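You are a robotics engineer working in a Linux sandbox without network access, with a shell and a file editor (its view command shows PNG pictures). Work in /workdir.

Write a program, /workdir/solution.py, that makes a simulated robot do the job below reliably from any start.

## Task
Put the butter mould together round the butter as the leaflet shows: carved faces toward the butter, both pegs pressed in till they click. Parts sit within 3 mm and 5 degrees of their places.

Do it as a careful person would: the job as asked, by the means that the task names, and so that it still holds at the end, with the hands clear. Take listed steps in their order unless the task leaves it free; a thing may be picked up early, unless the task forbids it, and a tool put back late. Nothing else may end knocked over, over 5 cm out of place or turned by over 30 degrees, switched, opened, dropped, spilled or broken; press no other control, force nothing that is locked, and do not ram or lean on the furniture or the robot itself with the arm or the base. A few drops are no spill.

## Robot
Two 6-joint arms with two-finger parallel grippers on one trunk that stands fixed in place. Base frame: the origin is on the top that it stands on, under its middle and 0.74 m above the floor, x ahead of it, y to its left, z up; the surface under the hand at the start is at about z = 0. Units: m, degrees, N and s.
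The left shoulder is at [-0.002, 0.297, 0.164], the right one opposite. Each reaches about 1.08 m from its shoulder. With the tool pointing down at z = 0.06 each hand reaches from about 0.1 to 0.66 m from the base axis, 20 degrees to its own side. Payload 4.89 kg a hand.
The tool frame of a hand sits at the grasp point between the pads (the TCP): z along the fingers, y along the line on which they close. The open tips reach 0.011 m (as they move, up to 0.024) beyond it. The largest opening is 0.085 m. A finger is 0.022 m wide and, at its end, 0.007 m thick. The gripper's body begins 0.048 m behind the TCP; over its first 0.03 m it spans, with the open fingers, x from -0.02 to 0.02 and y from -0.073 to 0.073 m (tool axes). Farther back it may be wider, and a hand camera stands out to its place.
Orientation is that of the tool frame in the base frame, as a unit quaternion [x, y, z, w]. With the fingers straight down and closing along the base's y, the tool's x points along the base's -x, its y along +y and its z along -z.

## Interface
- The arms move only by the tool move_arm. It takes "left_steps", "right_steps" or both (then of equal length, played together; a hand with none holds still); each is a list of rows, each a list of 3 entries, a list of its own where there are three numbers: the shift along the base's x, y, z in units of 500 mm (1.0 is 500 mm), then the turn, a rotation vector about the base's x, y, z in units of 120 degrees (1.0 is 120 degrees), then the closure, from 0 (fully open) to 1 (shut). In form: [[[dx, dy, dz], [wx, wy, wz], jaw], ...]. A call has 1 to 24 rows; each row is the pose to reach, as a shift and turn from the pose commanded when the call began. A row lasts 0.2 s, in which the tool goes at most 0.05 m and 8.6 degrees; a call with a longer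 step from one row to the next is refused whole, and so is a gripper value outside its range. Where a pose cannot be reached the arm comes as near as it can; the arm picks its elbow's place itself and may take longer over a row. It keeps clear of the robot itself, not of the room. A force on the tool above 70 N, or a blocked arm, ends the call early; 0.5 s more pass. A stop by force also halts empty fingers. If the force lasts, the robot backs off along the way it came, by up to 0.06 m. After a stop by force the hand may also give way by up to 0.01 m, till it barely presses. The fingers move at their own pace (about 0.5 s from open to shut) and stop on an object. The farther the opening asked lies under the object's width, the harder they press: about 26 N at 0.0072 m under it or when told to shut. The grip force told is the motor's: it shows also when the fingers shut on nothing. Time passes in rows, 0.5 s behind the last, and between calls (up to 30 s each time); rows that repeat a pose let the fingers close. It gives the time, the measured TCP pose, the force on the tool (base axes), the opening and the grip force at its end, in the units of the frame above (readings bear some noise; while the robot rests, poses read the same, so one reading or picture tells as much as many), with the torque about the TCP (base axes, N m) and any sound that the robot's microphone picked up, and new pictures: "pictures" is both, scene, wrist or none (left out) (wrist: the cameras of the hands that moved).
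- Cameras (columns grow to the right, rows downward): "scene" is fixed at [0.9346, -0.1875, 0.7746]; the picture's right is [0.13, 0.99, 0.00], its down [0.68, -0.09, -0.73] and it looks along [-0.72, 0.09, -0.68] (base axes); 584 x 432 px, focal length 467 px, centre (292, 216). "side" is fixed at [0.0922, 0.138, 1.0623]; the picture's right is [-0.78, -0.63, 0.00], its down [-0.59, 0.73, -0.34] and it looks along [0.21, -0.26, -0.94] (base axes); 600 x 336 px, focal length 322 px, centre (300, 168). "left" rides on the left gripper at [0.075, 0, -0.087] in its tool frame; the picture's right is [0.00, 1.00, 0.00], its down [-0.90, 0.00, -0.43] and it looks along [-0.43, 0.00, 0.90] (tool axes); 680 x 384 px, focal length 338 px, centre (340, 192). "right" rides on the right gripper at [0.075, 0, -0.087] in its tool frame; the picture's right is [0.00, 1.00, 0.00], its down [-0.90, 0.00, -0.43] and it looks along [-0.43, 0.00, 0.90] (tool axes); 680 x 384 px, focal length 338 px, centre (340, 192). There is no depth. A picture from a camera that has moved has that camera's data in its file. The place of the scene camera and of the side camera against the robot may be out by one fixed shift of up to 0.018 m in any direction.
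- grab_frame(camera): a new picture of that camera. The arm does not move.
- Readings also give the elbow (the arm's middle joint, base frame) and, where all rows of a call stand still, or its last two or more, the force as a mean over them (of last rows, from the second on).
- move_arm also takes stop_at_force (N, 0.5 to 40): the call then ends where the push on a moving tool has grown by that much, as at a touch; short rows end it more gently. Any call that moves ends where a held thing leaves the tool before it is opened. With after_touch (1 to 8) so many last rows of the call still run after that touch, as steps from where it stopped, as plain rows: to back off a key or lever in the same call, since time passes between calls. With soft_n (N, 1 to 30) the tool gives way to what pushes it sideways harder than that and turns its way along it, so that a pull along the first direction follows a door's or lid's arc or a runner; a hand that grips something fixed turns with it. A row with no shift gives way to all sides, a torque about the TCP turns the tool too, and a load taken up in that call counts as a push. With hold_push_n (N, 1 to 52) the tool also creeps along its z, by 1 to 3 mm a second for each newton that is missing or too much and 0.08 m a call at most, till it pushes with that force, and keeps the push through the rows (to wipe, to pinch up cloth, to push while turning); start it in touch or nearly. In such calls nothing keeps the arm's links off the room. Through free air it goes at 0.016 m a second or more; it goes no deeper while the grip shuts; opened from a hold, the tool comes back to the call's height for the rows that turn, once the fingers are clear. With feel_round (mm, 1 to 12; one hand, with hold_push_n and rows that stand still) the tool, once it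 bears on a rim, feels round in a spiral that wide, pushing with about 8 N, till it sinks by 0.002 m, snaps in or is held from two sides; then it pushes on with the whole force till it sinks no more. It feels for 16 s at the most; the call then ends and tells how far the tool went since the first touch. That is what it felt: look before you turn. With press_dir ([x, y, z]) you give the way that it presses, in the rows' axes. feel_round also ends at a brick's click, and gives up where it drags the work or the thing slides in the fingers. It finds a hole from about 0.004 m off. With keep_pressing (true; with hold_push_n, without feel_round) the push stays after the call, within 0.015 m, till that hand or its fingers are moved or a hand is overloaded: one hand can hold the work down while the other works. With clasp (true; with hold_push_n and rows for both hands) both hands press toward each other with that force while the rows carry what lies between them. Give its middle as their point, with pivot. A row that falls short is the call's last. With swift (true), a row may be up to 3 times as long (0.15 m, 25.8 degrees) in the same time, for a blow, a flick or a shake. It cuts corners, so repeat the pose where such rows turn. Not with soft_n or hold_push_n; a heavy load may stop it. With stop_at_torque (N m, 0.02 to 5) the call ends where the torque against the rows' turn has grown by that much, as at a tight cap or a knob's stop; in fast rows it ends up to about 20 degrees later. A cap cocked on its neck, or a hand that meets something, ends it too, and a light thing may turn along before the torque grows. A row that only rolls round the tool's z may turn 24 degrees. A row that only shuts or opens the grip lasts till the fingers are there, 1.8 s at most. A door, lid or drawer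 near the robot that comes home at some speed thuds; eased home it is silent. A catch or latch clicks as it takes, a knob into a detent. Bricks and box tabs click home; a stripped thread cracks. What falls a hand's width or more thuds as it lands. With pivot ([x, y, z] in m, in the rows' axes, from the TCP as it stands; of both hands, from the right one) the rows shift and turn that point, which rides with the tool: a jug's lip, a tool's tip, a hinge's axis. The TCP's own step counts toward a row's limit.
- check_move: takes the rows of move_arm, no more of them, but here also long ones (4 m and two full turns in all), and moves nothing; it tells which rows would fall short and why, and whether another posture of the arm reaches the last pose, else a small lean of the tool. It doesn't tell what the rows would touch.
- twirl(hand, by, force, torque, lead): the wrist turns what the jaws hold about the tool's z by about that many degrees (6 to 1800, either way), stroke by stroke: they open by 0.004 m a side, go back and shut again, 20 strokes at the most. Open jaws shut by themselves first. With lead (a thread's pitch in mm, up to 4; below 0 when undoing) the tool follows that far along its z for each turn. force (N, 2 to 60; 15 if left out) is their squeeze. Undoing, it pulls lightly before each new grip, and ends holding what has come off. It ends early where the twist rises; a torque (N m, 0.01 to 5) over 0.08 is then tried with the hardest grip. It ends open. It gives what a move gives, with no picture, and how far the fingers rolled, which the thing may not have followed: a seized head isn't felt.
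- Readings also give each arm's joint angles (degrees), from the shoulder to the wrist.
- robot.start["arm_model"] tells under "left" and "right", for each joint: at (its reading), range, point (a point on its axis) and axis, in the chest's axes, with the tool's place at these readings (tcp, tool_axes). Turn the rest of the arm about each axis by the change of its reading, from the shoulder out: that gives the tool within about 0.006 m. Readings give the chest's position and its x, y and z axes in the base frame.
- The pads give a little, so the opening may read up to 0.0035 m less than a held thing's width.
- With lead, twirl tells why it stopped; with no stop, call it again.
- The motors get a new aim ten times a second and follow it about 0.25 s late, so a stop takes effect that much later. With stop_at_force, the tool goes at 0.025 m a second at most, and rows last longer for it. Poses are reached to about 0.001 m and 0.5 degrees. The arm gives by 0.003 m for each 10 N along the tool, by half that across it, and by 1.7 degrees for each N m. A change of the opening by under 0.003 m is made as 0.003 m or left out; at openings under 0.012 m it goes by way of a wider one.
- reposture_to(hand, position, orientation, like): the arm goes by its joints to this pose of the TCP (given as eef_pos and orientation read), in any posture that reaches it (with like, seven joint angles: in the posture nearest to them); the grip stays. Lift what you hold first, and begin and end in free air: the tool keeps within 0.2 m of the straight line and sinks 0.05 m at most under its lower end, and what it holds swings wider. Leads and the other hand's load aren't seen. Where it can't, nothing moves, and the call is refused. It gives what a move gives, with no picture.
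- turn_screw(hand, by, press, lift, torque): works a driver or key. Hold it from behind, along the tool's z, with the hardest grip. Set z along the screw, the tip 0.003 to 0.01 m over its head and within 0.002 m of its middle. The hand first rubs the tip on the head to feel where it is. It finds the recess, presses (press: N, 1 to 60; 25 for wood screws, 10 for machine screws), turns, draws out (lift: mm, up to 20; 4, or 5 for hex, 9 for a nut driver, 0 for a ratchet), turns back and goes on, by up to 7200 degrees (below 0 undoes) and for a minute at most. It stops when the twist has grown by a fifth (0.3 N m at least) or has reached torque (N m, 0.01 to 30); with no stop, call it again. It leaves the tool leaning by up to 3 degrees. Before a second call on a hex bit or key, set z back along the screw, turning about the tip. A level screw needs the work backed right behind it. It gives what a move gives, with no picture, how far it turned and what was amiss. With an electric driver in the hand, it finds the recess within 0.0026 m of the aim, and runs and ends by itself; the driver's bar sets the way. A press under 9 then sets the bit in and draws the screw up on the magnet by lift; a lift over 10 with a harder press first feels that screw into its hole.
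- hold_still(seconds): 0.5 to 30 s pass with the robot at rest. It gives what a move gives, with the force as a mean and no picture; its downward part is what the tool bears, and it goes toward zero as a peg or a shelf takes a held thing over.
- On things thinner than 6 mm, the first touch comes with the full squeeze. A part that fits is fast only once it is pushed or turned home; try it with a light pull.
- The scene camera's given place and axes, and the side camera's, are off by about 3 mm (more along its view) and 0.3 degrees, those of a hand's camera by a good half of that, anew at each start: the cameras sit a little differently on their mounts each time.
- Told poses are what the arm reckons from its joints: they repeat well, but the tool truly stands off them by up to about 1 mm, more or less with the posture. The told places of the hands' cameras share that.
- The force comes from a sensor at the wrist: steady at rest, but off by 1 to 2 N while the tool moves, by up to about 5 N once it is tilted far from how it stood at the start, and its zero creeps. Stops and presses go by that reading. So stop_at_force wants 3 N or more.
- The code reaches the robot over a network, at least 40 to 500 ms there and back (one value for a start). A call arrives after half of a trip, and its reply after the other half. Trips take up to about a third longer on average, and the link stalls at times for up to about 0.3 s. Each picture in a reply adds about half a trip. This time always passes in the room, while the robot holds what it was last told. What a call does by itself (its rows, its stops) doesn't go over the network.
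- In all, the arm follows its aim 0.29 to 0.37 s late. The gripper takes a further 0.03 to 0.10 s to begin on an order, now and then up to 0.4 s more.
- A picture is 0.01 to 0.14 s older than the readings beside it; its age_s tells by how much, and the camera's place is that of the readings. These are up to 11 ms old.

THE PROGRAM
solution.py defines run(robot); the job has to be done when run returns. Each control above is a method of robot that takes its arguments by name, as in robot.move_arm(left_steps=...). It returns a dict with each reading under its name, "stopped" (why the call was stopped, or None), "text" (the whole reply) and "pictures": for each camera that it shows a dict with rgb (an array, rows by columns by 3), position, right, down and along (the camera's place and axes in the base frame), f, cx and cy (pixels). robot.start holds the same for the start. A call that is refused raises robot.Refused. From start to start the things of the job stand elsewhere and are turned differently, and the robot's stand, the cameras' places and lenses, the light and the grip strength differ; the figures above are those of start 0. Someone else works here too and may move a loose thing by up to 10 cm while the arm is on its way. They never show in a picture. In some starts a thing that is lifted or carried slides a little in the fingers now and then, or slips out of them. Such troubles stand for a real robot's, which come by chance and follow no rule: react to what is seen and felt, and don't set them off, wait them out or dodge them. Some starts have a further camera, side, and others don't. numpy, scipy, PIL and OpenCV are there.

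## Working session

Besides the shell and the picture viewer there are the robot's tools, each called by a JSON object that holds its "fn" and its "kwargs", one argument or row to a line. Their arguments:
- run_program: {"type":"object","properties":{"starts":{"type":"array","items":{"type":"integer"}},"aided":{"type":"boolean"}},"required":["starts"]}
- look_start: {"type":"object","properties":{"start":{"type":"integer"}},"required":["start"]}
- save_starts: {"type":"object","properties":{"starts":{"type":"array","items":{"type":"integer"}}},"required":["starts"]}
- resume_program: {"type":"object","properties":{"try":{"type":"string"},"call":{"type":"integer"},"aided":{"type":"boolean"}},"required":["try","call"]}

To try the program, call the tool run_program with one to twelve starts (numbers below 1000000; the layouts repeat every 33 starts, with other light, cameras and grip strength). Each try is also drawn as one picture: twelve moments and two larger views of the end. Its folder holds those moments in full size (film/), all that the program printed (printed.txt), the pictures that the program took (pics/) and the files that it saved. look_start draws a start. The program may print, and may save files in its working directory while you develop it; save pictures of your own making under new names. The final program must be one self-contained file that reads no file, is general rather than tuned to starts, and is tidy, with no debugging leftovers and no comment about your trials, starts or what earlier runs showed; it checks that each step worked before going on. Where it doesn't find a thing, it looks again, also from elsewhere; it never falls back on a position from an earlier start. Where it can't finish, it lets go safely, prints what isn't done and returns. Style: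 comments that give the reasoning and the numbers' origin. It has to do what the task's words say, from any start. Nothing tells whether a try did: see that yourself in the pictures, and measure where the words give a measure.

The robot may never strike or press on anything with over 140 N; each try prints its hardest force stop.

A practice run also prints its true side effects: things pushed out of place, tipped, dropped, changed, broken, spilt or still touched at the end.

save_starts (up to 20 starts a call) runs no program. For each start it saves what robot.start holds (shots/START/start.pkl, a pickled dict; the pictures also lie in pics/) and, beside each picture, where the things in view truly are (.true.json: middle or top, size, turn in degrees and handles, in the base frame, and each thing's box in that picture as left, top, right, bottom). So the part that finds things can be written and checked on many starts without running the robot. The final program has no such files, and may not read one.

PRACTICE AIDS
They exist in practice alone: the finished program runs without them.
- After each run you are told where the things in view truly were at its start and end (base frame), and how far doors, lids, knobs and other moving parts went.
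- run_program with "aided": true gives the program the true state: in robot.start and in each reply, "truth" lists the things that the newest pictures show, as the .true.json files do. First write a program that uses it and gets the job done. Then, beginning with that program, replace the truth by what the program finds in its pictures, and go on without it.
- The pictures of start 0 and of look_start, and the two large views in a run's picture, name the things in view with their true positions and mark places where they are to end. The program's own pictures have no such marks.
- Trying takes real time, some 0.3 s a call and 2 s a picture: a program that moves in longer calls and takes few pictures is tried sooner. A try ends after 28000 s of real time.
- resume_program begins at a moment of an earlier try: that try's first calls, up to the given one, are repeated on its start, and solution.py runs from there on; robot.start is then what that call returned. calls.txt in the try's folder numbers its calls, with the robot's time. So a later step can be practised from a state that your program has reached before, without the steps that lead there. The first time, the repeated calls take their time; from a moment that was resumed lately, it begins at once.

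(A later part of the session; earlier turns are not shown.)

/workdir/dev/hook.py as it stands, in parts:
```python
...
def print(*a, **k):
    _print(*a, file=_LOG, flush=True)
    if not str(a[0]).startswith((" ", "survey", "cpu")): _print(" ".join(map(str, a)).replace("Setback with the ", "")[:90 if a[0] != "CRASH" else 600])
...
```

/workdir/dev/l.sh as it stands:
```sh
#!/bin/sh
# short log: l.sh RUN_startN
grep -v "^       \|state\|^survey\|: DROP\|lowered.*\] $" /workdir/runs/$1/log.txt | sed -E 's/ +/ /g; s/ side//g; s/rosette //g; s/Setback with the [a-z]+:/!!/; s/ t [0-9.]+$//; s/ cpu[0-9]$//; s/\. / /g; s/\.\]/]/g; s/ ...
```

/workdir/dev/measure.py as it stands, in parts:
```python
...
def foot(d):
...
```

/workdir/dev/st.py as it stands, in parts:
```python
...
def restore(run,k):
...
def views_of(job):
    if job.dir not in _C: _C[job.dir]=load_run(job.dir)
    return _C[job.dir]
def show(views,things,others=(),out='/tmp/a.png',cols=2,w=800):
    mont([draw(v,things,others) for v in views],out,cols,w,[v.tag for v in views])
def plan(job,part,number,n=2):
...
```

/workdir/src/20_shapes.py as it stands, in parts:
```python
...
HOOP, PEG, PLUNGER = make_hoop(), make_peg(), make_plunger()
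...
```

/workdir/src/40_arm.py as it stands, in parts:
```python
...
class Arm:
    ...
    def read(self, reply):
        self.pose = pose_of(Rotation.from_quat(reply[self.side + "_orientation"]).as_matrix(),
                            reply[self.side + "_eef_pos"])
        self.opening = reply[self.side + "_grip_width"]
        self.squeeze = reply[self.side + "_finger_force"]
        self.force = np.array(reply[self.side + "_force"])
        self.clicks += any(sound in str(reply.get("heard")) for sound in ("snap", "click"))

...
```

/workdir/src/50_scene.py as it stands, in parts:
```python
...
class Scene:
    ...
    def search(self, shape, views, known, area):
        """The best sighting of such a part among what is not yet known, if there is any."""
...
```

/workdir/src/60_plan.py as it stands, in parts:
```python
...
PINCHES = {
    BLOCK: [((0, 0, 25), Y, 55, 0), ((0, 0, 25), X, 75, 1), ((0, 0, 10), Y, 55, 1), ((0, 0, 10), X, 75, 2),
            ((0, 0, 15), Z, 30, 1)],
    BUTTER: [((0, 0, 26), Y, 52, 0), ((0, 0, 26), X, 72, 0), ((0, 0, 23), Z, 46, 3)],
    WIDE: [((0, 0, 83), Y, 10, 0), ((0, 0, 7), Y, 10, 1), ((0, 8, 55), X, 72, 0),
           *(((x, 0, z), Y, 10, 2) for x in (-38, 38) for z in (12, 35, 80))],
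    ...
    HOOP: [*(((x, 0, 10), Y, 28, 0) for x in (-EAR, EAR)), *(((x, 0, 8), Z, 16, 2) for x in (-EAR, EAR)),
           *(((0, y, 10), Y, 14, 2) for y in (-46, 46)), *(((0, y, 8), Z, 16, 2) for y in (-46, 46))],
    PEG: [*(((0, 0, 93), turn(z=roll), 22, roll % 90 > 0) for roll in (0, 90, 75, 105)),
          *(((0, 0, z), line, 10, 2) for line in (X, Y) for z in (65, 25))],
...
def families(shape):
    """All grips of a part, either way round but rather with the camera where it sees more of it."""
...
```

{"fn": "run_program", "kwargs": {
  "starts": [26,27,31,32,1,3],
  "aided": true
}}

```text
start 26: the program ran to its end; ended at 1260 s after 635 calls; force stops 0; side effects: none; picture: runs/025_start26/film.png
truly, at the start (base frame, m): carved rosette block middle [0.155, -0.228, 0.026], turned 149.0 degrees; cold butter pat middle [0.264, -0.293, 0.035], turned 180.0 degrees; wide mould side middle [0.448, 0.065, 0.057], turned -90.0 degrees; wide mould side middle [0.363, 0.125, 0.057], turned -90.0 degrees; narrow mould side middle [0.448, -0.315, 0.057], turned -90.0 degrees; narrow mould side middle [0.448, -0.415, 0.057], turned -90.0 degrees; mould hoop middle [0.197, 0.136, 0.02], turned -77.0 degrees; butter plunger middle [0.227, -0.113, 0.044], turned 4.0 degrees; locking peg middle [0.34, -0.315, 0.064], turned -90.0 degrees; locking peg middle [0.34, -0.415, 0.064], turned -90.0 degrees; butter mould leaflet middle [0.614, 0.133, 0.133], turned -84.0 degrees; yellow t-shirt middle [0.608, -0.295, 0.032], its own corners (two of the hem, then the upper outer ends) [[0.547, -0.298, 0.002], [0.601, -0.292, 0.001], [0.642, -0.396, 0.001], [0.558, -0.217, 0.001]], the middle of its top edge [0.691, -0.304, 0.003], 19% lying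 open; folded green t-shirt middle [0.595, -0.62, 0.031], turned 91.0 degrees; butter mould foot middle [0.35, -0.135, 0.027], turned -90.0 degrees; folded blue t-shirt middle [0.585, -0.624, 0.01], turned 89.0 degrees; blue dairy board middle [0.32, -0.135, 0.018], turned -90.0 degrees
truly, at the end (base frame, m): carved rosette block middle [0.35, -0.135, 0.039], turned -90.0 degrees; cold butter pat middle [0.35, -0.136, 0.077], turned 90.0 degrees; wide mould side middle [0.387, -0.135, 0.075], turned -90.0 degrees; wide mould side middle [0.315, -0.136, 0.075], turned 90.0 degrees; narrow mould side middle [0.351, -0.089, 0.075], turned 0.0 degrees; narrow mould side middle [0.351, -0.181, 0.075], turned -180.0 degrees; mould hoop middle [0.287, -0.121, 0.065], turned 92.0 degrees; butter plunger middle [0.352, -0.135, 0.131], turned 90.0 degrees; locking peg middle [0.34, -0.315, 0.064], turned -90.0 degrees; locking peg middle [0.34, -0.415, 0.064], turned -90.0 degrees
GIVE UP 6
Not done: hoop, peg, peg

start 27: the program ran to its end; ended at 1789 s after 919 calls; force stops 0; side effects: none; picture: runs/025_start27/film.png
truly, at the start (base frame, m): carved rosette block middle [0.188, -0.266, 0.027], turned 172.0 degrees; cold butter pat middle [0.187, -0.355, 0.035], turned -20.0 degrees; wide mould side middle [0.448, 0.065, 0.057], turned -90.0 degrees; wide mould side middle [0.363, 0.125, 0.057], turned -90.0 degrees; narrow mould side middle [0.448, -0.315, 0.057], turned -90.0 degrees; narrow mould side middle [0.448, -0.415, 0.057], turned -90.0 degrees; mould hoop middle [0.244, 0.15, 0.02], turned 2.0 degrees; butter plunger middle [0.188, -0.055, 0.044], turned 43.0 degrees; locking peg middle [0.34, -0.315, 0.064],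 turned -90.0 degrees; locking peg middle [0.34, -0.415, 0.064], turned -90.0 degrees; butter mould leaflet middle [0.648, 0.111, 0.133], turned -90.0 degrees; butter mould foot middle [0.35, -0.135, 0.027], turned -90.0 degrees; folded green t-shirt middle [0.595, -0.62, 0.031], turned 91.0 degrees; folded blue t-shirt middle [0.585, -0.624, 0.01], turned 89.0 degrees; blue dairy board middle [0.32, -0.135, 0.018], turned -90.0 degrees
truly, at the end (base frame, m): carved rosette block middle [0.349, -0.135, 0.039], turned 90.0 degrees; cold butter pat middle [0.349, -0.136, 0.077], turned -89.0 degrees; wide mould side middle [0.386, -0.136, 0.075], turned -90.0 degrees; wide mould side middle [0.314, -0.135, 0.075], turned 90.0 degrees; narrow mould side middle [0.35, -0.089, 0.075], turned 0.0 degrees; narrow mould side middle [0.35, -0.182, 0.075], turned -180.0 degrees; mould hoop middle [0.35, -0.136, 0.098], turned 90.0 degrees; butter plunger middle [0.35, -0.136, 0.131], turned -90.0 degrees; locking peg middle [0.35, -0.057, 0.076], turned -28.0 degrees; locking peg middle [0.35, -0.213, 0.076], turned -147.0 degrees
The mould is put together.

start 31: the program ran to its end; ended at 1606 s after 828 calls; force stops 0; side effects: none; picture: runs/025_start31/film.png
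truly, at the start (base frame, m): carved rosette block middle [0.189, -0.233, 0.027], turned 8.0 degrees; cold butter pat middle [0.176, -0.333, 0.035], turned -177.0 degrees; wide mould side middle [0.448, 0.065, 0.057], turned -90.0 degrees; wide mould side middle [0.363, 0.125, 0.057], turned -90.0 degrees; narrow mould side middle [0.448, -0.315, 0.057], turned -90.0 degrees; narrow mould side middle [0.448, -0.415, 0.057], turned -90.0 degrees; mould hoop middle [0.235, 0.095, 0.02], turned -90.0 degrees; butter plunger middle [0.147, -0.093, 0.041], turned -69.0 degrees; locking peg middle [0.34, -0.315, 0.064], turned -90.0 degrees; locking peg middle [0.34, -0.415, 0.064], turned -90.0 degrees; butter mould leaflet middle [0.617, 0.146, 0.133], turned -92.0 degrees; butter mould foot middle [0.35, -0.135, 0.027], turned -90.0 degrees; blue dairy board middle [0.32, -0.135, 0.018], turned -90.0 degrees; yellow t-shirt middle [0.608, -0.295, 0.032], its own corners (two of the hem, then the upper outer ends) [[0.547, -0.298, 0.002], [0.601, -0.292, 0.001], [0.642, -0.396, 0.001], [0.558, -0.217, 0.001]], the middle of its top edge [0.691, -0.304, 0.003], 19% lying open; folded green t-shirt middle [0.595, -0.62, 0.031], turned 91.0 degrees; folded blue t-shirt middle [0.585, -0.624, 0.01], turned 89.0 degrees
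truly, at the end (base frame, m): carved rosette block middle [0.35, -0.135, 0.039], turned 90.0 degrees; cold butter pat middle [0.35, -0.135, 0.077], turned 91.0 degrees; wide mould side middle [0.387, -0.135, 0.075], turned -90.0 degrees; wide mould side middle [0.315, -0.135, 0.075], turned 90.0 degrees; narrow mould side middle [0.351, -0.089, 0.075], turned 0.0 degrees; narrow mould side middle [0.351, -0.181, 0.075], turned -180.0 degrees; mould hoop middle [0.351, -0.134, 0.098], turned 90.0 degrees; butter plunger middle [0.35, -0.135, 0.131], turned -90.0 degrees; locking peg middle [0.35, -0.213, 0.076], turned 0.0 degrees; locking peg middle [0.35, -0.057, 0.076], turned 70.0 degrees
The mould is put together.

start 32: the program ran to its end; ended at 2123 s after 997 calls; force stops 0; side effects: none; picture: runs/025_start32/film.png
truly, at the start (base frame, m): carved rosette block middle [0.185, -0.211, 0.027], turned -36.0 degrees; cold butter pat middle [0.273, -0.404, 0.035], turned -175.0 degrees; wide mould side middle [0.448, 0.065, 0.057], turned -90.0 degrees; wide mould side middle [0.363, 0.125, 0.057], turned -90.0 degrees; narrow mould side middle [0.448, -0.315, 0.057], turned -90.0 degrees; narrow mould side middle [0.448, -0.415, 0.057], turned -90.0 degrees; mould hoop middle [0.184, 0.092, 0.02], turned -96.0 degrees; butter plunger middle [0.144, -0.103, 0.039], turned -88.0 degrees; locking peg middle [0.34, -0.315, 0.064], turned -90.0 degrees; locking peg middle [0.34, -0.415, 0.064], turned -90.0 degrees; butter mould leaflet middle [0.608, 0.11, 0.133], turned -92.0 degrees; yellow t-shirt middle [0.608, -0.295, 0.032], its own corners (two of the hem, then the upper outer ends) [[0.547, -0.298, 0.002], [0.601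, -0.292, 0.001], [0.642, -0.396, 0.001], [0.558, -0.217, 0.001]], the middle of its top edge [0.691, -0.304, 0.003], 19% lying open; folded green t-shirt middle [0.595, -0.62, 0.031], turned 91.0 degrees; folded blue t-shirt middle [0.585, -0.624, 0.01], turned 89.0 degrees; butter mould foot middle [0.35, -0.135, 0.027], turned -90.0 degrees; blue dairy board middle [0.32, -0.135, 0.018], turned -90.0 degrees
truly, at the end (base frame, m): carved rosette block middle [0.369, -0.157, 0.039], turned -105.0 degrees; cold butter pat middle [0.369, -0.158, 0.077], turned 75.0 degrees; wide mould side middle [0.335, -0.148, 0.075], turned 75.0 degrees; wide mould side middle [0.405, -0.167, 0.075], turned -105.0 degrees; narrow mould side middle [0.357, -0.202, 0.075], turned 165.0 degrees; narrow mould side middle [0.382, -0.113, 0.075], turned -15.0 degrees; mould hoop middle [0.369, -0.157, 0.098], turned 75.0 degrees; butter plunger middle [0.369, -0.157, 0.131], turned -105.0 degrees; locking peg middle [0.39, -0.082, 0.076], turned 1.0 degrees; locking peg middle [0.35, -0.232, 0.076], turned -59.0 degrees; folded green t-shirt middle [0.595, -0.62, 0.031], turned 91.0 degrees; folded blue t-shirt middle [0.585, -0.624, 0.01], turned 89.0 degrees
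The mould is put together.

start 1: the program ran to its end; ended at 2544 s after 1204 calls; force stops 0; side effects: none; picture: runs/025_start1/film.png
truly, at the start (base frame, m): carved rosette block middle [0.208, -0.266, 0.027], turned 149.0 degrees; cold butter pat middle [0.271, -0.375, 0.035], turned -35.0 degrees; wide mould side middle [0.448, 0.065, 0.057], turned -90.0 degrees; wide mould side middle [0.363, 0.125, 0.057], turned -90.0 degrees; narrow mould side middle [0.448, -0.315, 0.057], turned -90.0 degrees; narrow mould side middle [0.448, -0.415, 0.057], turned -90.0 degrees; mould hoop middle [0.181, 0.136, 0.02], turned 175.0 degrees; butter plunger middle [0.216, -0.019, 0.044], turned -72.0 degrees; locking peg middle [0.34, -0.315, 0.064], turned -90.0 degrees; locking peg middle [0.34, -0.415, 0.064], turned -90.0 degrees; butter mould leaflet middle [0.611, 0.032, 0.133], turned -93.0 degrees; butter mould foot middle [0.35, -0.135, 0.027], turned -90.0 degrees; blue dairy board middle [0.32, -0.135, 0.018], turned -90.0 degrees; yellow t-shirt middle [0.608, -0.295, 0.032], its own corners (two of the hem, then the upper outer ends) [[0.547, -0.298, 0.002], [0.601, -0.292, 0.001], [0.642, -0.396, 0.001], [0.558, -0.217, 0.001]], the middle of its top edge [0.691, -0.304, 0.003], 19% lying open; folded green t-shirt middle [0.595, -0.62, 0.031], turned 91.0 degrees; folded blue t-shirt middle [0.585, -0.624, 0.01], turned 89.0 degrees
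truly, at the end (base frame, m): carved rosette block middle [0.371, -0.135, 0.039], turned 90.0 degrees; cold butter pat middle [0.372, -0.135, 0.077], turned -90.0 degrees; wide mould side middle [0.407, -0.136, 0.075], turned -90.0 degrees; wide mould side middle [0.335, -0.135, 0.075], turned 90.0 degrees; narrow mould side middle [0.371, -0.09, 0.075], turned 0.0 degrees; narrow mould side middle [0.371, -0.182, 0.075], turned 180.0 degrees; mould hoop middle [0.371, -0.136, 0.098], turned 89.0 degrees; butter plunger middle [0.371, -0.136, 0.131], turned -91.0 degrees; locking peg middle [0.371, -0.057, 0.076], turned -147.0 degrees; locking peg middle [0.37, -0.213, 0.076], turned -102.0 degrees
The mould is put together.

start 3: the program ran to its end; ended at 1758 s after 874 calls; force stops 0; side effects: none; picture: runs/025_start3/film.png
truly, at the start (base frame, m): carved rosette block middle [0.227, -0.187, 0.027], turned -164.0 degrees; cold butter pat middle [0.262, -0.348, 0.035], turned -34.0 degrees; wide mould side middle [0.448, 0.065, 0.057], turned -90.0 degrees; wide mould side middle [0.363, 0.125, 0.057], turned -90.0 degrees; narrow mould side middle [0.448, -0.315, 0.057], turned -90.0 degrees; narrow mould side middle [0.448, -0.415, 0.057], turned -90.0 degrees; mould hoop middle [0.18, 0.129, 0.02], turned 106.0 degrees; butter plunger middle [0.236, -0.042, 0.044], turned -105.0 degrees; locking peg middle [0.34, -0.315, 0.064], turned -90.0 degrees; locking peg middle [0.34, -0.415, 0.064], turned -90.0 degrees; butter mould leaflet middle [0.612, 0.039, 0.133], turned -93.0 degrees; folded green t-shirt middle [0.595, -0.62, 0.031], turned 91.0 degrees; folded blue t-shirt middle [0.585, -0.624, 0.01], turned 89.0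 degrees; yellow t-shirt middle [0.608, -0.295, 0.032], its own corners (two of the hem, then the upper outer ends) [[0.547, -0.298, 0.002], [0.601, -0.293, 0.001], [0.642, -0.396, 0.001], [0.558, -0.217, 0.001]], the middle of its top edge [0.691, -0.304, 0.003], 19% lying open; butter mould foot middle [0.35, -0.135, 0.027], turned -90.0 degrees
truly, at the end (base frame, m): carved rosette block middle [0.353, -0.134, 0.039], turned 89.0 degrees; cold butter pat middle [0.353, -0.135, 0.077], turned -91.0 degrees; wide mould side middle [0.389, -0.134, 0.075], turned -92.0 degrees; wide mould side middle [0.316, -0.133, 0.075], turned 89.0 degrees; narrow mould side middle [0.354, -0.088, 0.075], turned -1.0 degrees; narrow mould side middle [0.352, -0.18, 0.075], turned 178.0 degrees; mould hoop middle [0.352, -0.134, 0.098], turned -92.0 degrees; butter plunger middle [0.353, -0.134, 0.131], turned 89.0 degrees; locking peg middle [0.355, -0.056, 0.076], turned 100.0 degrees; locking peg middle [0.351, -0.212, 0.076], turned -160.0 degrees; folded green t-shirt middle [0.595, -0.62, 0.031], turned 91.0 degrees; folded blue t-shirt middle [0.585, -0.624, 0.01], turned 89.0 degrees
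The mould is put together.
```

```bash
cd /workdir; dev/l.sh 025_start26 | sed -n '/DROP hoop/,$p' | head -24; for s in 32 1 3; do echo == $s; python - <<E
import re
L=open('/workdir/runs/025_start$s/log.txt').read().splitlines()
for i,l in enumerate(L):
    m=re.search(r'(align|search) foot.*moved \[(.*?)\] \[(.*?)\]',l)
    if m and (m[1]=='search' or max(abs(float(x)) for x in m[2].split())>2.5):
        print('\n'.join(x[:150] for x in L[i-12:i+1] if not re.search('confirm|align|state',x) or x is l)); print('--')
E
done
```

```text
 DROP hoop 24 26 [344.1 -52.2 160.8]
 found hoop [287 -121.5 64.9] up [-0 9.5 3 ] yaw -88 q0.88
 NOPLAN s28 hoop cpu23
 PUSH False [370.4 -58.8 198.5]
 !! no hand could grip the hoop as it lay
 NOPLAN s30 hoop
 PUSH False [365.3 -114.3 223.7]
 !! no hand could grip the hoop as it lay
 NOPLAN s32 hoop cpu15
 PUSH False [253.4 -48.8 223.5]
 !! no hand could grip the hoop as it lay
 NOPLAN s34 hoop cpu29
 PUSH False [342.6 -177.2 223.8]
 !! no hand could grip the hoop as it lay
 NOPLAN s36 hoop
 PUSH False [319.8 -50 223.8]
 !! no hand could grip the hoop as it lay
 NOPLAN s38 hoop
 PUSH False [365 -128 223.6]
 !! no hand could grip the hoop as it lay
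 NOPLAN s40 hoop
 PUSH False [266.8 -44.7 224 ]
 !! no hand could grip the hoop as it lay
 NOPLAN s42 hoop cpu29
== 32
   found wide side [186.8 -62.5  22.4] up [-0.  -9.8 -1.9] yaw -18 q0.88 cpu4
  PLAN s8 plunger left cost 3.2 w30/48 tip [-0.  -2.1 40.3] lean 9>15  rest [302.2  31.9] up [0. 0. 1.] cpu2 t 387.5
       track plunger v38-38 e0.47 c0.94 n58 moved [ 2.1 -8.5  3.5] [0.6 2.  6.9]
       track plunger v38-39 e0.70 c0.99 n153 moved [ 0.5 -7.1  1.8] [-5.3  0.6 -0.8]
       track plunger v40-40 e0.91 c0.97 n68 moved [-0.1  2.9 -1.1] [-5.8 -0.9 -0.1]
       grip 21.0 -> 30.0 F43.2 [-0.1  0.6  0.1]
       measure plunger v41-41 e0.76 c0.92 n52 moved [-0.1  2.6 -0.7] [-1.4 -0.2 -0.7]
       measure plunger v42-42 e0.85 c0.91 n52 moved [-0.3  2.3 -0.7] [-5.  -0.5 -0.2]
     lowered 1.9 [-0.8  1.6  0.2] 
       grip 36.0 -> 36.0 F0.1 [-0.6  0.5  0.1]
       align foot v45-54 e0.25 c0.44 n2221 moved [-11.1 -12.7   0.1] [ 0.  -0.  -4.9]
--
  PLAN s8 plunger left cost 3.2 w30/48 tip [-0.  -2.1 40.3] lean 9>15  rest [302.2  31.9] up [0. 0. 1.] cpu2 t 387.5
       track plunger v38-38 e0.47 c0.94 n58 moved [ 2.1 -8.5  3.5] [0.6 2.  6.9]
       track plunger v38-39 e0.70 c0.99 n153 moved [ 0.5 -7.1  1.8] [-5.3  0.6 -0.8]
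       track plunger v40-40 e0.91 c0.97 n68 moved [-0.1  2.9 -1.1] [-5.8 -0.9 -0.1]
       grip 21.0 -> 30.0 F43.2 [-0.1  0.6  0.1]
       measure plunger v41-41 e0.76 c0.92 n52 moved [-0.1  2.6 -0.7] [-1.4 -0.2 -0.7]
       measure plunger v42-42 e0.85 c0.91 n52 moved [-0.3  2.3 -0.7] [-5.  -0.5 -0.2]
     lowered 1.9 [-0.8  1.6  0.2] 
       grip 36.0 -> 36.0 F0.1 [-0.6  0.5  0.1]
       search foot v45-54 e0.75 c0.59 n2121 moved [-0. -0.  0.] [0. 0. 0.]
--
  PLAN s23 wide side right cost 30.9 w10/36 tip [-28.8  -0.   80. ] lean 48>0 SCOOP rest [256.1 -62.6] up [-1.  0.  0.] cpu37 t 1075.4
       track wide side v97-97 e0.85 c0.64 n95 moved [-0.3  0.2  0.4] [-0.2  0.1 -0. ]
       track wide side v97-98 e0.87 c0.58 n187 moved [-0.1  0.1 -0.1] [ 0.  -0.1  0. ]
       track wide side v99-99 e0.83 c0.40 n90 moved [-0.  -0.   0.2] [ 0.  -0.   0.1]
       grip 1.0 -> 10.0 F43.4 [-3.3  0.8 -0.8]
       measure wide side v100-100 e0.90 c0.93 n103 moved [-4.2 -0.4 -0.5] [ 0.1  2.2 -0.3]
       measure wide side v101-101 e0.90 c0.95 n103 moved [-0.2 -0.   0.4] [-0.   0.1 -0.1]
     lowered -0.2 [-0.2 -0.5  1.1] 
       grip 16.0 -> 16.0 F0.0 [-0.2 -0.3  0.3]
       align foot v102-103 e0.86 c0.88 n503 moved [-7.3 -0.6  0.3] [ 0.   0.  -2.2]
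--
== 1
     lowered 0.0 [0.1 0.4 1.5] 
       grip 16.0 -> 16.0 F0.1 [0.  0.  0.8]
  PLAN s8 wide side left cost 12.4 w10/28 tip [ 9.2  0.  80.9] lean 45>45  seat cpu4 t 394.9
       track wide side v38-38 e0.91 c0.64 n116 moved [-0.2  1.   0.1] [ 0.4  0.7 -0.1]
       track wide side v38-39 e0.89 c0.63 n227 moved [-0.3  0.1 -0.2] [-0.  -0.2  0.1]
       track wide side v40-40 e0.82 c0.78 n107 moved [-0.2  0.  -1.2] [-0.3 -0.8  0. ]
       grip 1.0 -> 9.9 F28.5 [-1.6 -0.8 -1.8]
       align foot v41-41 e0.64 c0.54 n44 moved [-2.7  0.3 -0.1] [-0.   0.  -0.1]
--
  PLAN s12 wide side left cost 29.8 w10/36 tip [ 0.  -0.  73.3] lean 25>0 SCOOP rest [301.5  36.7] up [0. 0. 1.] cpu5 t 529.6
       track wide side v56-56 e0.86 c0.99 n104 moved [-0.4  0.1 -0.2] [0.2 0.3 0.7]
       track wide side v56-57 e0.89 c0.99 n195 moved [0.2 0.8 0.1] [ 0.1 -0.1 -0.1]
       track wide side v58-58 e0.89 c0.82 n79 moved [ 0.2  0.7 -0.3] [ 0.  -0.2 -0.4]
       grip 1.0 -> 9.9 F29.0 [-0.1 -0.5  0.5]
       measure wide side v59-59 e0.84 c0.81 n82 moved [ 0.3 -0.1  4.3] [ 0.3 -0.7 -0.2]
       measure wide side v60-60 e0.92 c0.82 n81 moved [-0.4  0.1  2.8] [ 0.1 -0.7 -0.1]
     lowered -0.1 [-0.1  0.1  0.9] 
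       grip 16.0 -> 16.0 F0.1 [-0.2 -0.2  0.4]
       search foot v63-72 e0.65 c0.53 n2101 moved [ 0. -0. -0.] [0. 0. 0.]
--
== 3
   found plunger [261.6 -85.4  42.2] up [-0.3 -6.6 -7.5] yaw 91 q0.82 cpu5
  PLAN s42 plunger right cost 21.3 w30/48 tip [ 0.   4.4 56.3] lean 19>16  rest [247.7  65.2] up [ 0.  -1.  -0.2] cpu29 t 1641.4
       track plunger v160-160 e0.87 c0.93 n95 moved [ 1.   0.4 -0.7] [-0.2 -0.1 -0.2]
       track plunger v160-161 e0.87 c0.93 n182 moved [-0.1 -0.1 -0.2] [0.4 0.  0. ]
       track plunger v162-162 e0.83 c0.98 n51 moved [ 0.1 -0.3 -0.1] [ 0.1  0.1 -0. ]
       grip 21.0 -> 30.1 F36.8 [ 0.4 -1.   0.1]
       measure plunger v163-163 e0.76 c0.94 n64 moved [0.2 2.5 1. ] [6.7 1.2 0.9]
       measure plunger v164-164 e0.75 c0.93 n63 moved [-0.1 -0.2 -0.2] [-0.   0.1 -0.1]
     lowered 1.1 [-0.1  0.1  0.1] 
       grip 36.0 -> 36.4 F0.0 [-0.3 -0.5 -0.4]
       check 15 right : row 12, 13, 14, 15 (row 12: the arm would meet the other arm; short by 0.005 m and 4.0 degrees; no clear posture reaches the l
       align foot v165-166 e0.86 c0.94 n263 moved [-2.1  3.8  0.2] [ 0.   0.  -1.3]
--
```

```bash
cd /workdir && grep -n "PLAN s8 " -B14 -A16 runs/025_start32/log.txt | cut -c1-150; echo; grep -n "PLAN s12 " -B10 -A14 runs/025_start1/log.txt | cut -c1-150; timeout 500 python dev/fits.py 025_start32 /tmp/a.png 3 560 36 38 39 40 41 43
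```

```text
62-       confirm rosette block v29-30 e0.76 c0.79 n48 moved [-0.5  0.6  0.5] [ 2.4 -0.1  0.2]
63-  PLAN s6 wide side left cost 3.4 w10/28 tip [ 0.  0. 75.] lean 0>0  seat cpu2 t 324.1
64-       track wide side v31-31 e0.89 c0.84 n113 moved [-0.1 -0.3  0.3] [-0.1 -0.1  0.1]
65-       track wide side v31-32 e0.92 c0.82 n217 moved [-0.  -0.   0.2] [-0.   0.1  0. ]
66-       track wide side v33-33 e0.93 c0.78 n101 moved [-0.1  0.1 -0.3] [-0.   0.1 -0. ]
67-       grip 1.0 -> 10.0 F44.0 [0.  0.3 0.3]
68-  DROP wide side 26 32 [ 308.1 -120.7  213.9]
69-  Setback with the wide side: DROP
70-       grip 16.0 -> 16.0 F0.0 [-0.4  0.3  0.2]
71-   state 7 t 361.0 shot 34
72-       align foot v34-37 e0.81 c0.77 n1077 moved [ 0.   0.2 -0.3] [ 0. -0.  0.]
73-       confirm butter v34-37 e0.92 c1.00 n261 moved [-0.9 -0.1  0.1] [-0.3  0.1 -0.4]
74-       search wide side v34-37 e0.88 c0.93 n339 moved [ 0. -0.  0.] [0. 0. 0.]
75-   found wide side [186.8 -62.5  22.4] up [-0.  -9.8 -1.9] yaw -18 q0.88 cpu4
76:  PLAN s8 plunger left cost 3.2 w30/48 tip [-0.  -2.1 40.3] lean 9>15  rest [302.2  31.9] up [0. 0. 1.] cpu2 t 387.5
77-       track plunger v38-38 e0.47 c0.94 n58 moved [ 2.1 -8.5  3.5] [0.6 2.  6.9]
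78-       track plunger v38-39 e0.70 c0.99 n153 moved [ 0.5 -7.1  1.8] [-5.3  0.6 -0.8]
79-       track plunger v40-40 e0.91 c0.97 n68 moved [-0.1  2.9 -1.1] [-5.8 -0.9 -0.1]
80-       grip 21.0 -> 30.0 F43.2 [-0.1  0.6  0.1]
81-       measure plunger v41-41 e0.76 c0.92 n52 moved [-0.1  2.6 -0.7] [-1.4 -0.2 -0.7]
82-       measure plunger v42-42 e0.85 c0.91 n52 moved [-0.3  2.3 -0.7] [-5.  -0.5 -0.2]
83-     lowered 1.9 [-0.8  1.6  0.2] 
84-       grip 36.0 -> 36.0 F0.1 [-0.6  0.5  0.1]
85-   state 9 t 434.8 shot 43
86-       align foot v43-44 e0.21 c0.40 n521 moved [-0.2 -0.8  0. ] [0.  0.  1.1]
87-       align foot v45-54 e0.25 c0.44 n2221 moved [-11.1 -12.7   0.1] [ 0.  -0.  -4.9]
88-       search foot v45-54 e0.75 c0.59 n2121 moved [-0. -0.  0.] [0. 0. 0.]
89-   found foot [ 371.4 -149.8   27.4] up [-0.  0. 10.] yaw 77 q0.63 cpu7
90-       align foot v45-54 e0.81 c0.76 n2444 moved [-0.  -0.   0.2] [0. 0. 0.]
91-       confirm hoop v45-54 e0.92 c0.93 n1438 moved [0.1 0.1 0.1] [-0.1 -0.   0.1]
92-       confirm peg v45-54 e0.80 c0.81 n221 moved [ 0.1  1.4 -0.2] [0.1 0.1 0. ]

96-  DROP wide side 29 32 [ 295.7 -135.   183.3]
97-  Setback with the wide side: DROP
98-       grip 16.0 -> 16.0 F0.0 [-0.2 -0.4  0.3]
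99-   state 11 t 503.9 shot 52
100-       align foot v52-55 e0.77 c0.86 n1287 moved [-0.2  0.1 -0.1] [-0. -0. -0.]
101-       confirm plunger v52-55 e0.90 c0.96 n326 moved [ 1.  -0.6 -0.4] [-0.1 -0.3  0.2]
102-       confirm butter v52-55 e0.94 c1.00 n212 moved [0.4 0.9 0.2] [-0.1 -0.2 -0.2]
103-       confirm wide side v52-55 e0.87 c0.88 n267 moved [-0.5  0.1  0.2] [-0.1  0.   0.4]
104-       search wide side v52-55 e0.92 c0.97 n358 moved [-0.  0. -0.] [0. 0. 0.]
105-   found wide side [ 241.  -134.6   19.4] up [ 0.  -9.9  1.2] yaw 90 q0.92 cpu5
106:  PLAN s12 wide side left cost 29.8 w10/36 tip [ 0.  -0.  73.3] lean 25>0 SCOOP rest [301.5  36.7] up [0. 0. 1.] cpu5 t 529.6
107-       track wide side v56-56 e0.86 c0.99 n104 moved [-0.4  0.1 -0.2] [0.2 0.3 0.7]
108-       track wide side v56-57 e0.89 c0.99 n195 moved [0.2 0.8 0.1] [ 0.1 -0.1 -0.1]
109-       track wide side v58-58 e0.89 c0.82 n79 moved [ 0.2  0.7 -0.3] [ 0.  -0.2 -0.4]
110-       grip 1.0 -> 9.9 F29.0 [-0.1 -0.5  0.5]
111-       measure wide side v59-59 e0.84 c0.81 n82 moved [ 0.3 -0.1  4.3] [ 0.3 -0.7 -0.2]
112-       measure wide side v60-60 e0.92 c0.82 n81 moved [-0.4  0.1  2.8] [ 0.1 -0.7 -0.1]
113-     lowered -0.1 [-0.1  0.1  0.9] 
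114-       grip 16.0 -> 16.0 F0.1 [-0.2 -0.2  0.4]
115-   state 13 t 589.1 shot 61
116-       align foot v61-62 e0.31 c0.46 n511 moved [0.2 0.9 0. ] [ 0.   0.  -0.1]
117-       align foot v63-72 e0.27 c0.26 n2928 moved [ 0.5  0.1 -0.1] [ 0.  -0.  -0.3]
118-       search foot v63-72 e0.65 c0.53 n2101 moved [ 0. -0. -0.] [0. 0. 0.]
119-   found foot [ 369.8 -135.7   27. ] up [ 0. -0. 10.] yaw -91 q0.50 cpu6
120-       align foot v63-72 e0.63 c0.54 n2944 moved [-0.1  0.  -0. ] [-0. -0.  0.]
```

View /tmp/a.png

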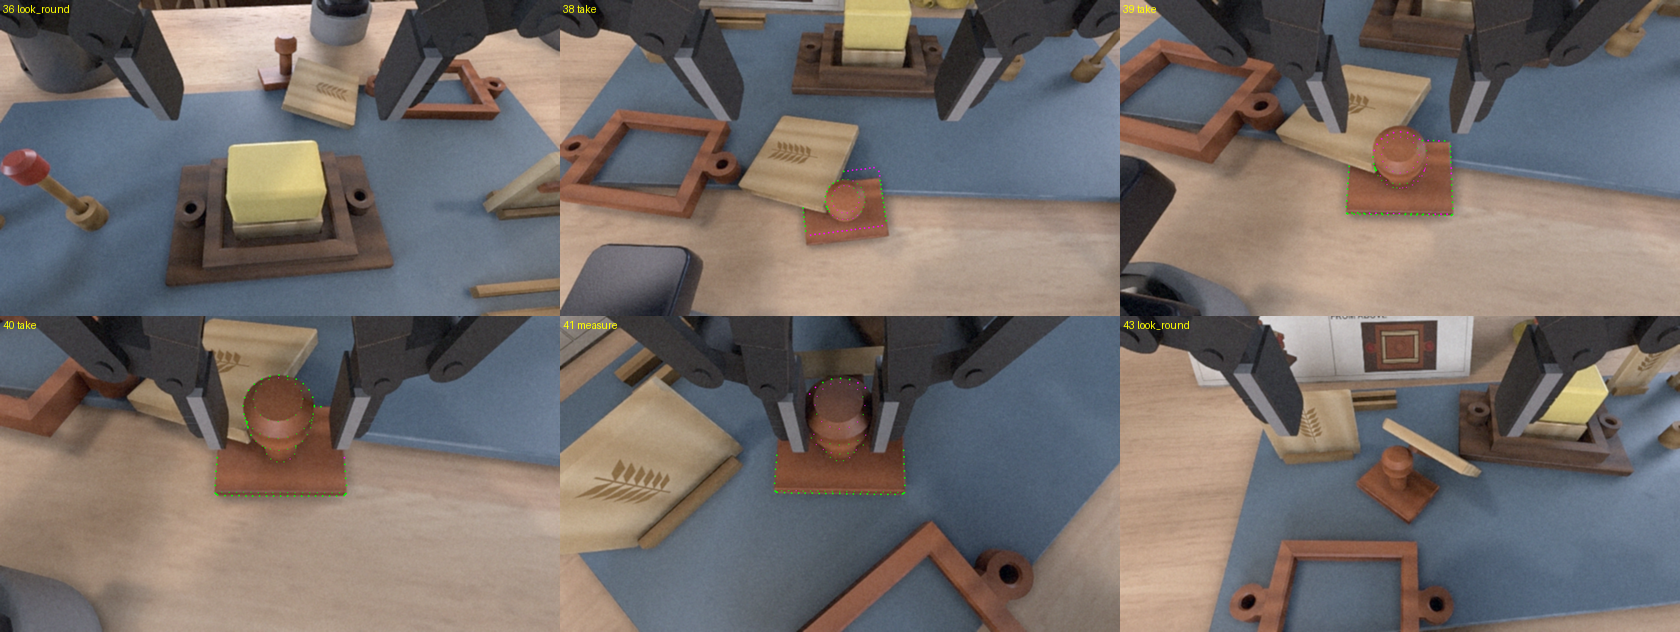

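```bash
cd /workdir && cat > /tmp/t1.py <<'E'
exec(open('/workdir/dev/st.py').read())
PINCHES[HOOP]+=[((x,y,8),X,14,2) for x in (-56,56) for y in (-26.5,26.5)]
job=restore('025_start26',28)
sc=job.scene
part=[p for p in sc.loose if p.shape is HOOP][0]
print([len(f.grips) for f in families(HOOP)])
plan(job,part,6,4)
V=views_of(job)[0]
show(V[job.shot-4:job.shot],sc.loose,w=600)
E
timeout 550 python /tmp/t1.py
```

```text
[470, 470, 964, 968, 956, 956, 700, 700, 208, 208, 208, 208]
  stage 1 (32) left cost 16.3 w14/32 tip [-56.   22.7  11.4] lean 43>30 [0. 0. 1.]  29s
  stage 1 (32) left cost 16.4 w14/32 tip [-56.   22.7  11.4] lean 43>30 [0. 0. 1.]  29s
  stage 1 (32) left cost 16.4 w14/32 tip [-56.   18.   13.7] lean 28>45 [0. 0. 1.]  29s
  stage 1 (32) right cost 16.5 w14/32 tip [-56.   22.7  11.4] lean 43>30 [0. 0. 1.]  29s
```

View /tmp/a.png

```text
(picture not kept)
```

```bash
cd /workdir && for s in 26 27 31 32 1 3; do echo == $s; dev/l.sh 025_start$s 120 | grep -B1 "!!\|PUSH" | grep -v "^--\|hoop as it lay\|NOPLAN.*hoop\|PUSH False" ; done
```

```text
== 26
== 27
 PLAN s24 narrow right cost 24.0 w55/62 tip [-0 -6.4 64.3] lean 50>45 rest [243.6 9.6] up [0 0 1]
 !! the narrow has turned in the hand
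== 31
 REPLY left {'stopped': 'ng left the tool'} [283.8 -176.8 92.9] [-0.1 0.2 0.2] 45.6
 !! stopped in row 9 (left hand): the held thing left the tool
== 32
 PLAN s10 wide left cost 20.0 w10/28 tip [-35.9 0 70.8] lean 57>45 seat
 !! the fingers met something on their way to the wide
 PLAN s12 wide left cost 21.4 w10/28 tip [-32.3 0 74.3] lean 57>45 seat
 !! the fingers met something on their way to the wide
 PLAN s18 wide left cost 29.7 w10/36 tip [-28.8 -0 80 ] lean 48>0 SCOOP rest [256.1 -62.6] up [-1 0 0] cpu31
 !! the fingers met something on their way to the wide
 PLAN s20 wide left cost 30.1 w10/36 tip [-28.8 -0 80 ] lean 48>0 SCOOP rest [256.1 -62.6] up [-1 0 0] cpu30
 !! the fingers met something on their way to the wide
 found wide [451.5 -5.7 22.7] up [-0.7 -10 -0.2] yaw -102 q0.88
 !! no hand could grip the wide as it lay
 PLAN s33 narrow right cost 21.8 w55/73 tip [-0 -1.9 52.3] lean 8>60 rest [229.3 -202.9] up [0 0 1]
 !! the arm fell short
== 1
 PLAN s37 narrow right cost 22.8 w55/73 tip [0 4.4 11.7] lean 36>60 rest [310.6 45.8] up [0 0 1]
 !! the narrow is not where it was put
== 3
 REPLY right {'stopped': 'ng left the tool'} [238.9 27.2 74.5] [-0.3 -0.2 -1.1] 18.7
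 !! stopped in row 8 (right hand): the held thing left the tool
```

```bash
cd /workdir && python - <<'E'
import sys; sys.path.insert(0,'/workdir/dev'); from ed import *
rep("""*(((0, y, 8), Z, 16, 2) for y in (-46, 46))],
""","""*(((0, y, 8), Z, 16, 2) for y in (-46, 46)),
           *(((x, y, 8), X, 14, 3) for x in (-56, 56) for y in (-26.5, 26.5))],
""")
E
dev/l.sh 025_start32 | sed -n '/PLAN s8/,/PLAN s25/p'; grep -n "PLAN s10 " -A6 runs/025_start32/log.txt | cut -c1-150; grep -n "PLAN s18 " -A6 runs/025_start32/log.txt | cut -c1-150;  grep -n "PLAN s33 " -A12 runs/025_start32/log.txt | cut -c1-150; ls runs/025_start32; head -3 runs/025_start32/calls.txt
```

```text
 PLAN s8 plunger left cost 3.2 w30/48 tip [-0 -2.1 40.3] lean 9>15 rest [302.2 31.9] up [0 0 1]
 found foot [371.4 -149.8 27.4] up [-0 0 10] yaw 77 q0.63
 found no plunger
 found no plunger
 found plunger [298.9 35.2 43.3] up [0 0 10] yaw -135 q0.34
 found no plunger
 found no plunger
 found no plunger
 found plunger [548.7 7 31.4] up [-0.5 7.6 -6.5] yaw 84 q0.55
 found plunger [546.7 208.9 51.6] up [-0.4 -1 9.9] yaw 175 q0.07
 found no wide
 found no wide
 found wide [317.3 -5.2 50.5] up [-7.7 -6.4 -0 ] yaw -44 q0.73
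 found no wide
 found no wide
 found no wide
 found wide [317.3 -5.2 50.5] up [-7.7 -6.4 -0 ] yaw -44 q0.73
 found wide [537.3 220.1 60.3] up [10 0.1 0.7] yaw 166 q0.08
 PLAN s10 wide left cost 20.0 w10/28 tip [-35.9 0 70.8] lean 57>45 seat
 !! the fingers met something on their way to the wide
 found wide [317.6 -5.7 51.1] up [-7.8 -6.2 -0 ] yaw -44 q0.89
 PLAN s12 wide left cost 21.4 w10/28 tip [-32.3 0 74.3] lean 57>45 seat
 !! the fingers met something on their way to the wide
 found wide [318.3 -6.4 51.8] up [-8 -6 -0] yaw -44 q0.90
 PLAN s14 wide left cost 19.9 w10/28 tip [-32.3 0 74.3] lean 56>45 seat
 DROP wide 9 21 [389.5 -9.4 155.5]
 found wide [451.9 -4.9 22.6] up [-0.7 -10 -0.2] yaw -102 q0.87
 PLAN s18 wide left cost 29.7 w10/36 tip [-28.8 -0 80 ] lean 48>0 SCOOP rest [256.1 -62.6] up [-1 0 0] cpu31
 !! the fingers met something on their way to the wide
 found plunger [299.4 29.6 43.6] up [0 0 10] yaw 43 q0.89
 found wide [451.4 -5.5 22.8] up [-0.7 -10 -0.1] yaw -102 q0.91
 PLAN s20 wide left cost 30.1 w10/36 tip [-28.8 -0 80 ] lean 48>0 SCOOP rest [256.1 -62.6] up [-1 0 0] cpu30
 !! the fingers met something on their way to the wide
 found wide [451.5 -5.7 22.7] up [-0.7 -10 -0.2] yaw -102 q0.88
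 PUSH False [458.2 -83.9 181.6]
 !! no hand could grip the wide as it lay
 PLAN s23 wide right cost 30.9 w10/36 tip [-28.8 -0 80 ] lean 48>0 SCOOP rest [256.1 -62.6] up [-1 0 0] cpu37
 PLAN s25 wide right cost 12.8 w10/28 tip [9.2 0 80.9] lean 45>45 seat
122:  PLAN s10 wide side left cost 20.0 w10/28 tip [-35.9   0.   70.8] lean 57>45  seat cpu3 t 533.8
123-       track wide side v55-55 e0.88 c0.62 n125 moved [-0.2  0.5  0.1] [0.  0.2 0.2]
124-       track wide side v55-56 e0.87 c0.60 n251 moved [ 0.8  0.1 -0.2] [-0.  -0.2  0. ]
125-       grip 28.0 -> 28.4 F0.0 [-0.5  0.   0.5]
126-  Setback with the wide side: the fingers met something on their way to the wide side
127-   state 11 t 586.3 shot 57
128-       align foot v57-60 e0.72 c0.77 n959 moved [-0.3  0.1 -0. ] [ 0.  -0.  -0.1]
172:  PLAN s18 wide side left cost 29.7 w10/36 tip [-28.8  -0.   80. ] lean 48>0 SCOOP rest [256.1 -62.6] up [-1.  0.  0.] cpu31 t 867.5
173-       track wide side v81-81 e0.88 c0.78 n94 moved [ 0.3 -0.  -0.5] [ 0.2  0.2 -0.1]
174-       track wide side v81-82 e0.88 c0.72 n187 moved [0.2 0.3 0.1] [ 0.  -0.1  0. ]
175-       grip 36.0 -> 36.0 F0.0 [-1.5 -0.1  1.1]
176-  Setback with the wide side: the fingers met something on their way to the wide side
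177-   state 19 t 891.2 shot 83
178-       align foot v83-86 e0.77 c0.82 n897 moved [-0.8  0.8 -0.1] [ 0.  -0.  -0.3]
289:  PLAN s33 narrow side right cost 21.8 w55/73 tip [-0.  -1.9 52.3] lean 8>60  rest [ 229.3 -202.9] up [0. 0. 1.] cpu9 t 1407.6
290-       track narrow side v136-136 e0.93 c0.83 n117 moved [ 0.3 -0.3  0. ] [ 0.1 -0.   0.1]
291-       track narrow side v136-137 e0.92 c0.85 n214 moved [-0.1 -0.7 -0.2] [-0.2  0.   0.1]
292-       track narrow side v138-138 e0.90 c0.86 n97 moved [-0.2 -1.2 -0.4] [ 0.7  0.  -0.1]
293-       grip 46.0 -> 55.2 F43.7 [-0.8 -0.2  0.6]
294-  Setback with the narrow side: the arm fell short
295-     lowered 0.1 [-0.5 -0.8  1.9] 
296-       grip 61.0 -> 61.6 F0.1 [-1.2 -0.7  0.9]
297-   state 34 t 1476.0 shot 139
298-       align foot v139-142 e0.82 c0.85 n1422 moved [-0.2  0.4  0. ] [-0. -0. -0.]
299-       confirm peg v139-142 e0.88 c0.85 n199 moved [-0.3  0.1  0.1] [-0.2  0.1  0. ]
300-       confirm narrow side v139-142 e0.88 c0.69 n345 moved [ 0.1 -0.5 -0.5] [ 0.3  0.2 -0.1]
301-       confirm butter v139-142 e0.86 c0.95 n100 moved [-1.2  1.  -0.1] [ 0.5 -0.  -0.5]
calls.txt
film
film.png
fits.pkl
log.txt
pics
printed.txt
shots.pkl
solution.py
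states.pkl
1 5.7 s move_arm
2 8.4 s move_arm
3 9.5 s move_arm
```

```bash
cd /workdir && timeout 500 python dev/fits.py 025_start32 /tmp/a.png 3 560 55 56 62 81 82 98; awk '$2>865 && $2<893' runs/025_start32/calls.txt | tr '\n' ';'; echo; awk '$2>560 && $2<588' runs/025_start32/calls.txt | tr '\n' ';'
```

```text
377 866.1 s move_arm;378 867.5 s move_arm;379 867.7 s check_move;380 873.4 s move_arm;381 875.3 s move_arm;382 875.5 s grab_frame;383 878.0 s move_arm;384 879.1 s move_arm;385 880.2 s move_arm;386 880.5 s grab_frame;387 881.8 s move_arm;388 882.9 s move_arm;389 884.1 s move_arm;390 887.4 s move_arm;391 888.7 s move_arm;392 891.2 s move_arm;393 891.6 s check_move;
248 564.4 s check_move;249 570.1 s move_arm;250 570.4 s grab_frame;251 572.9 s move_arm;252 574.0 s move_arm;253 575.1 s move_arm;254 575.4 s grab_frame;255 576.8 s move_arm;256 577.9 s move_arm;257 579.0 s move_arm;258 582.5 s move_arm;259 583.8 s move_arm;260 586.3 s move_arm;261 586.8 s check_move;
```

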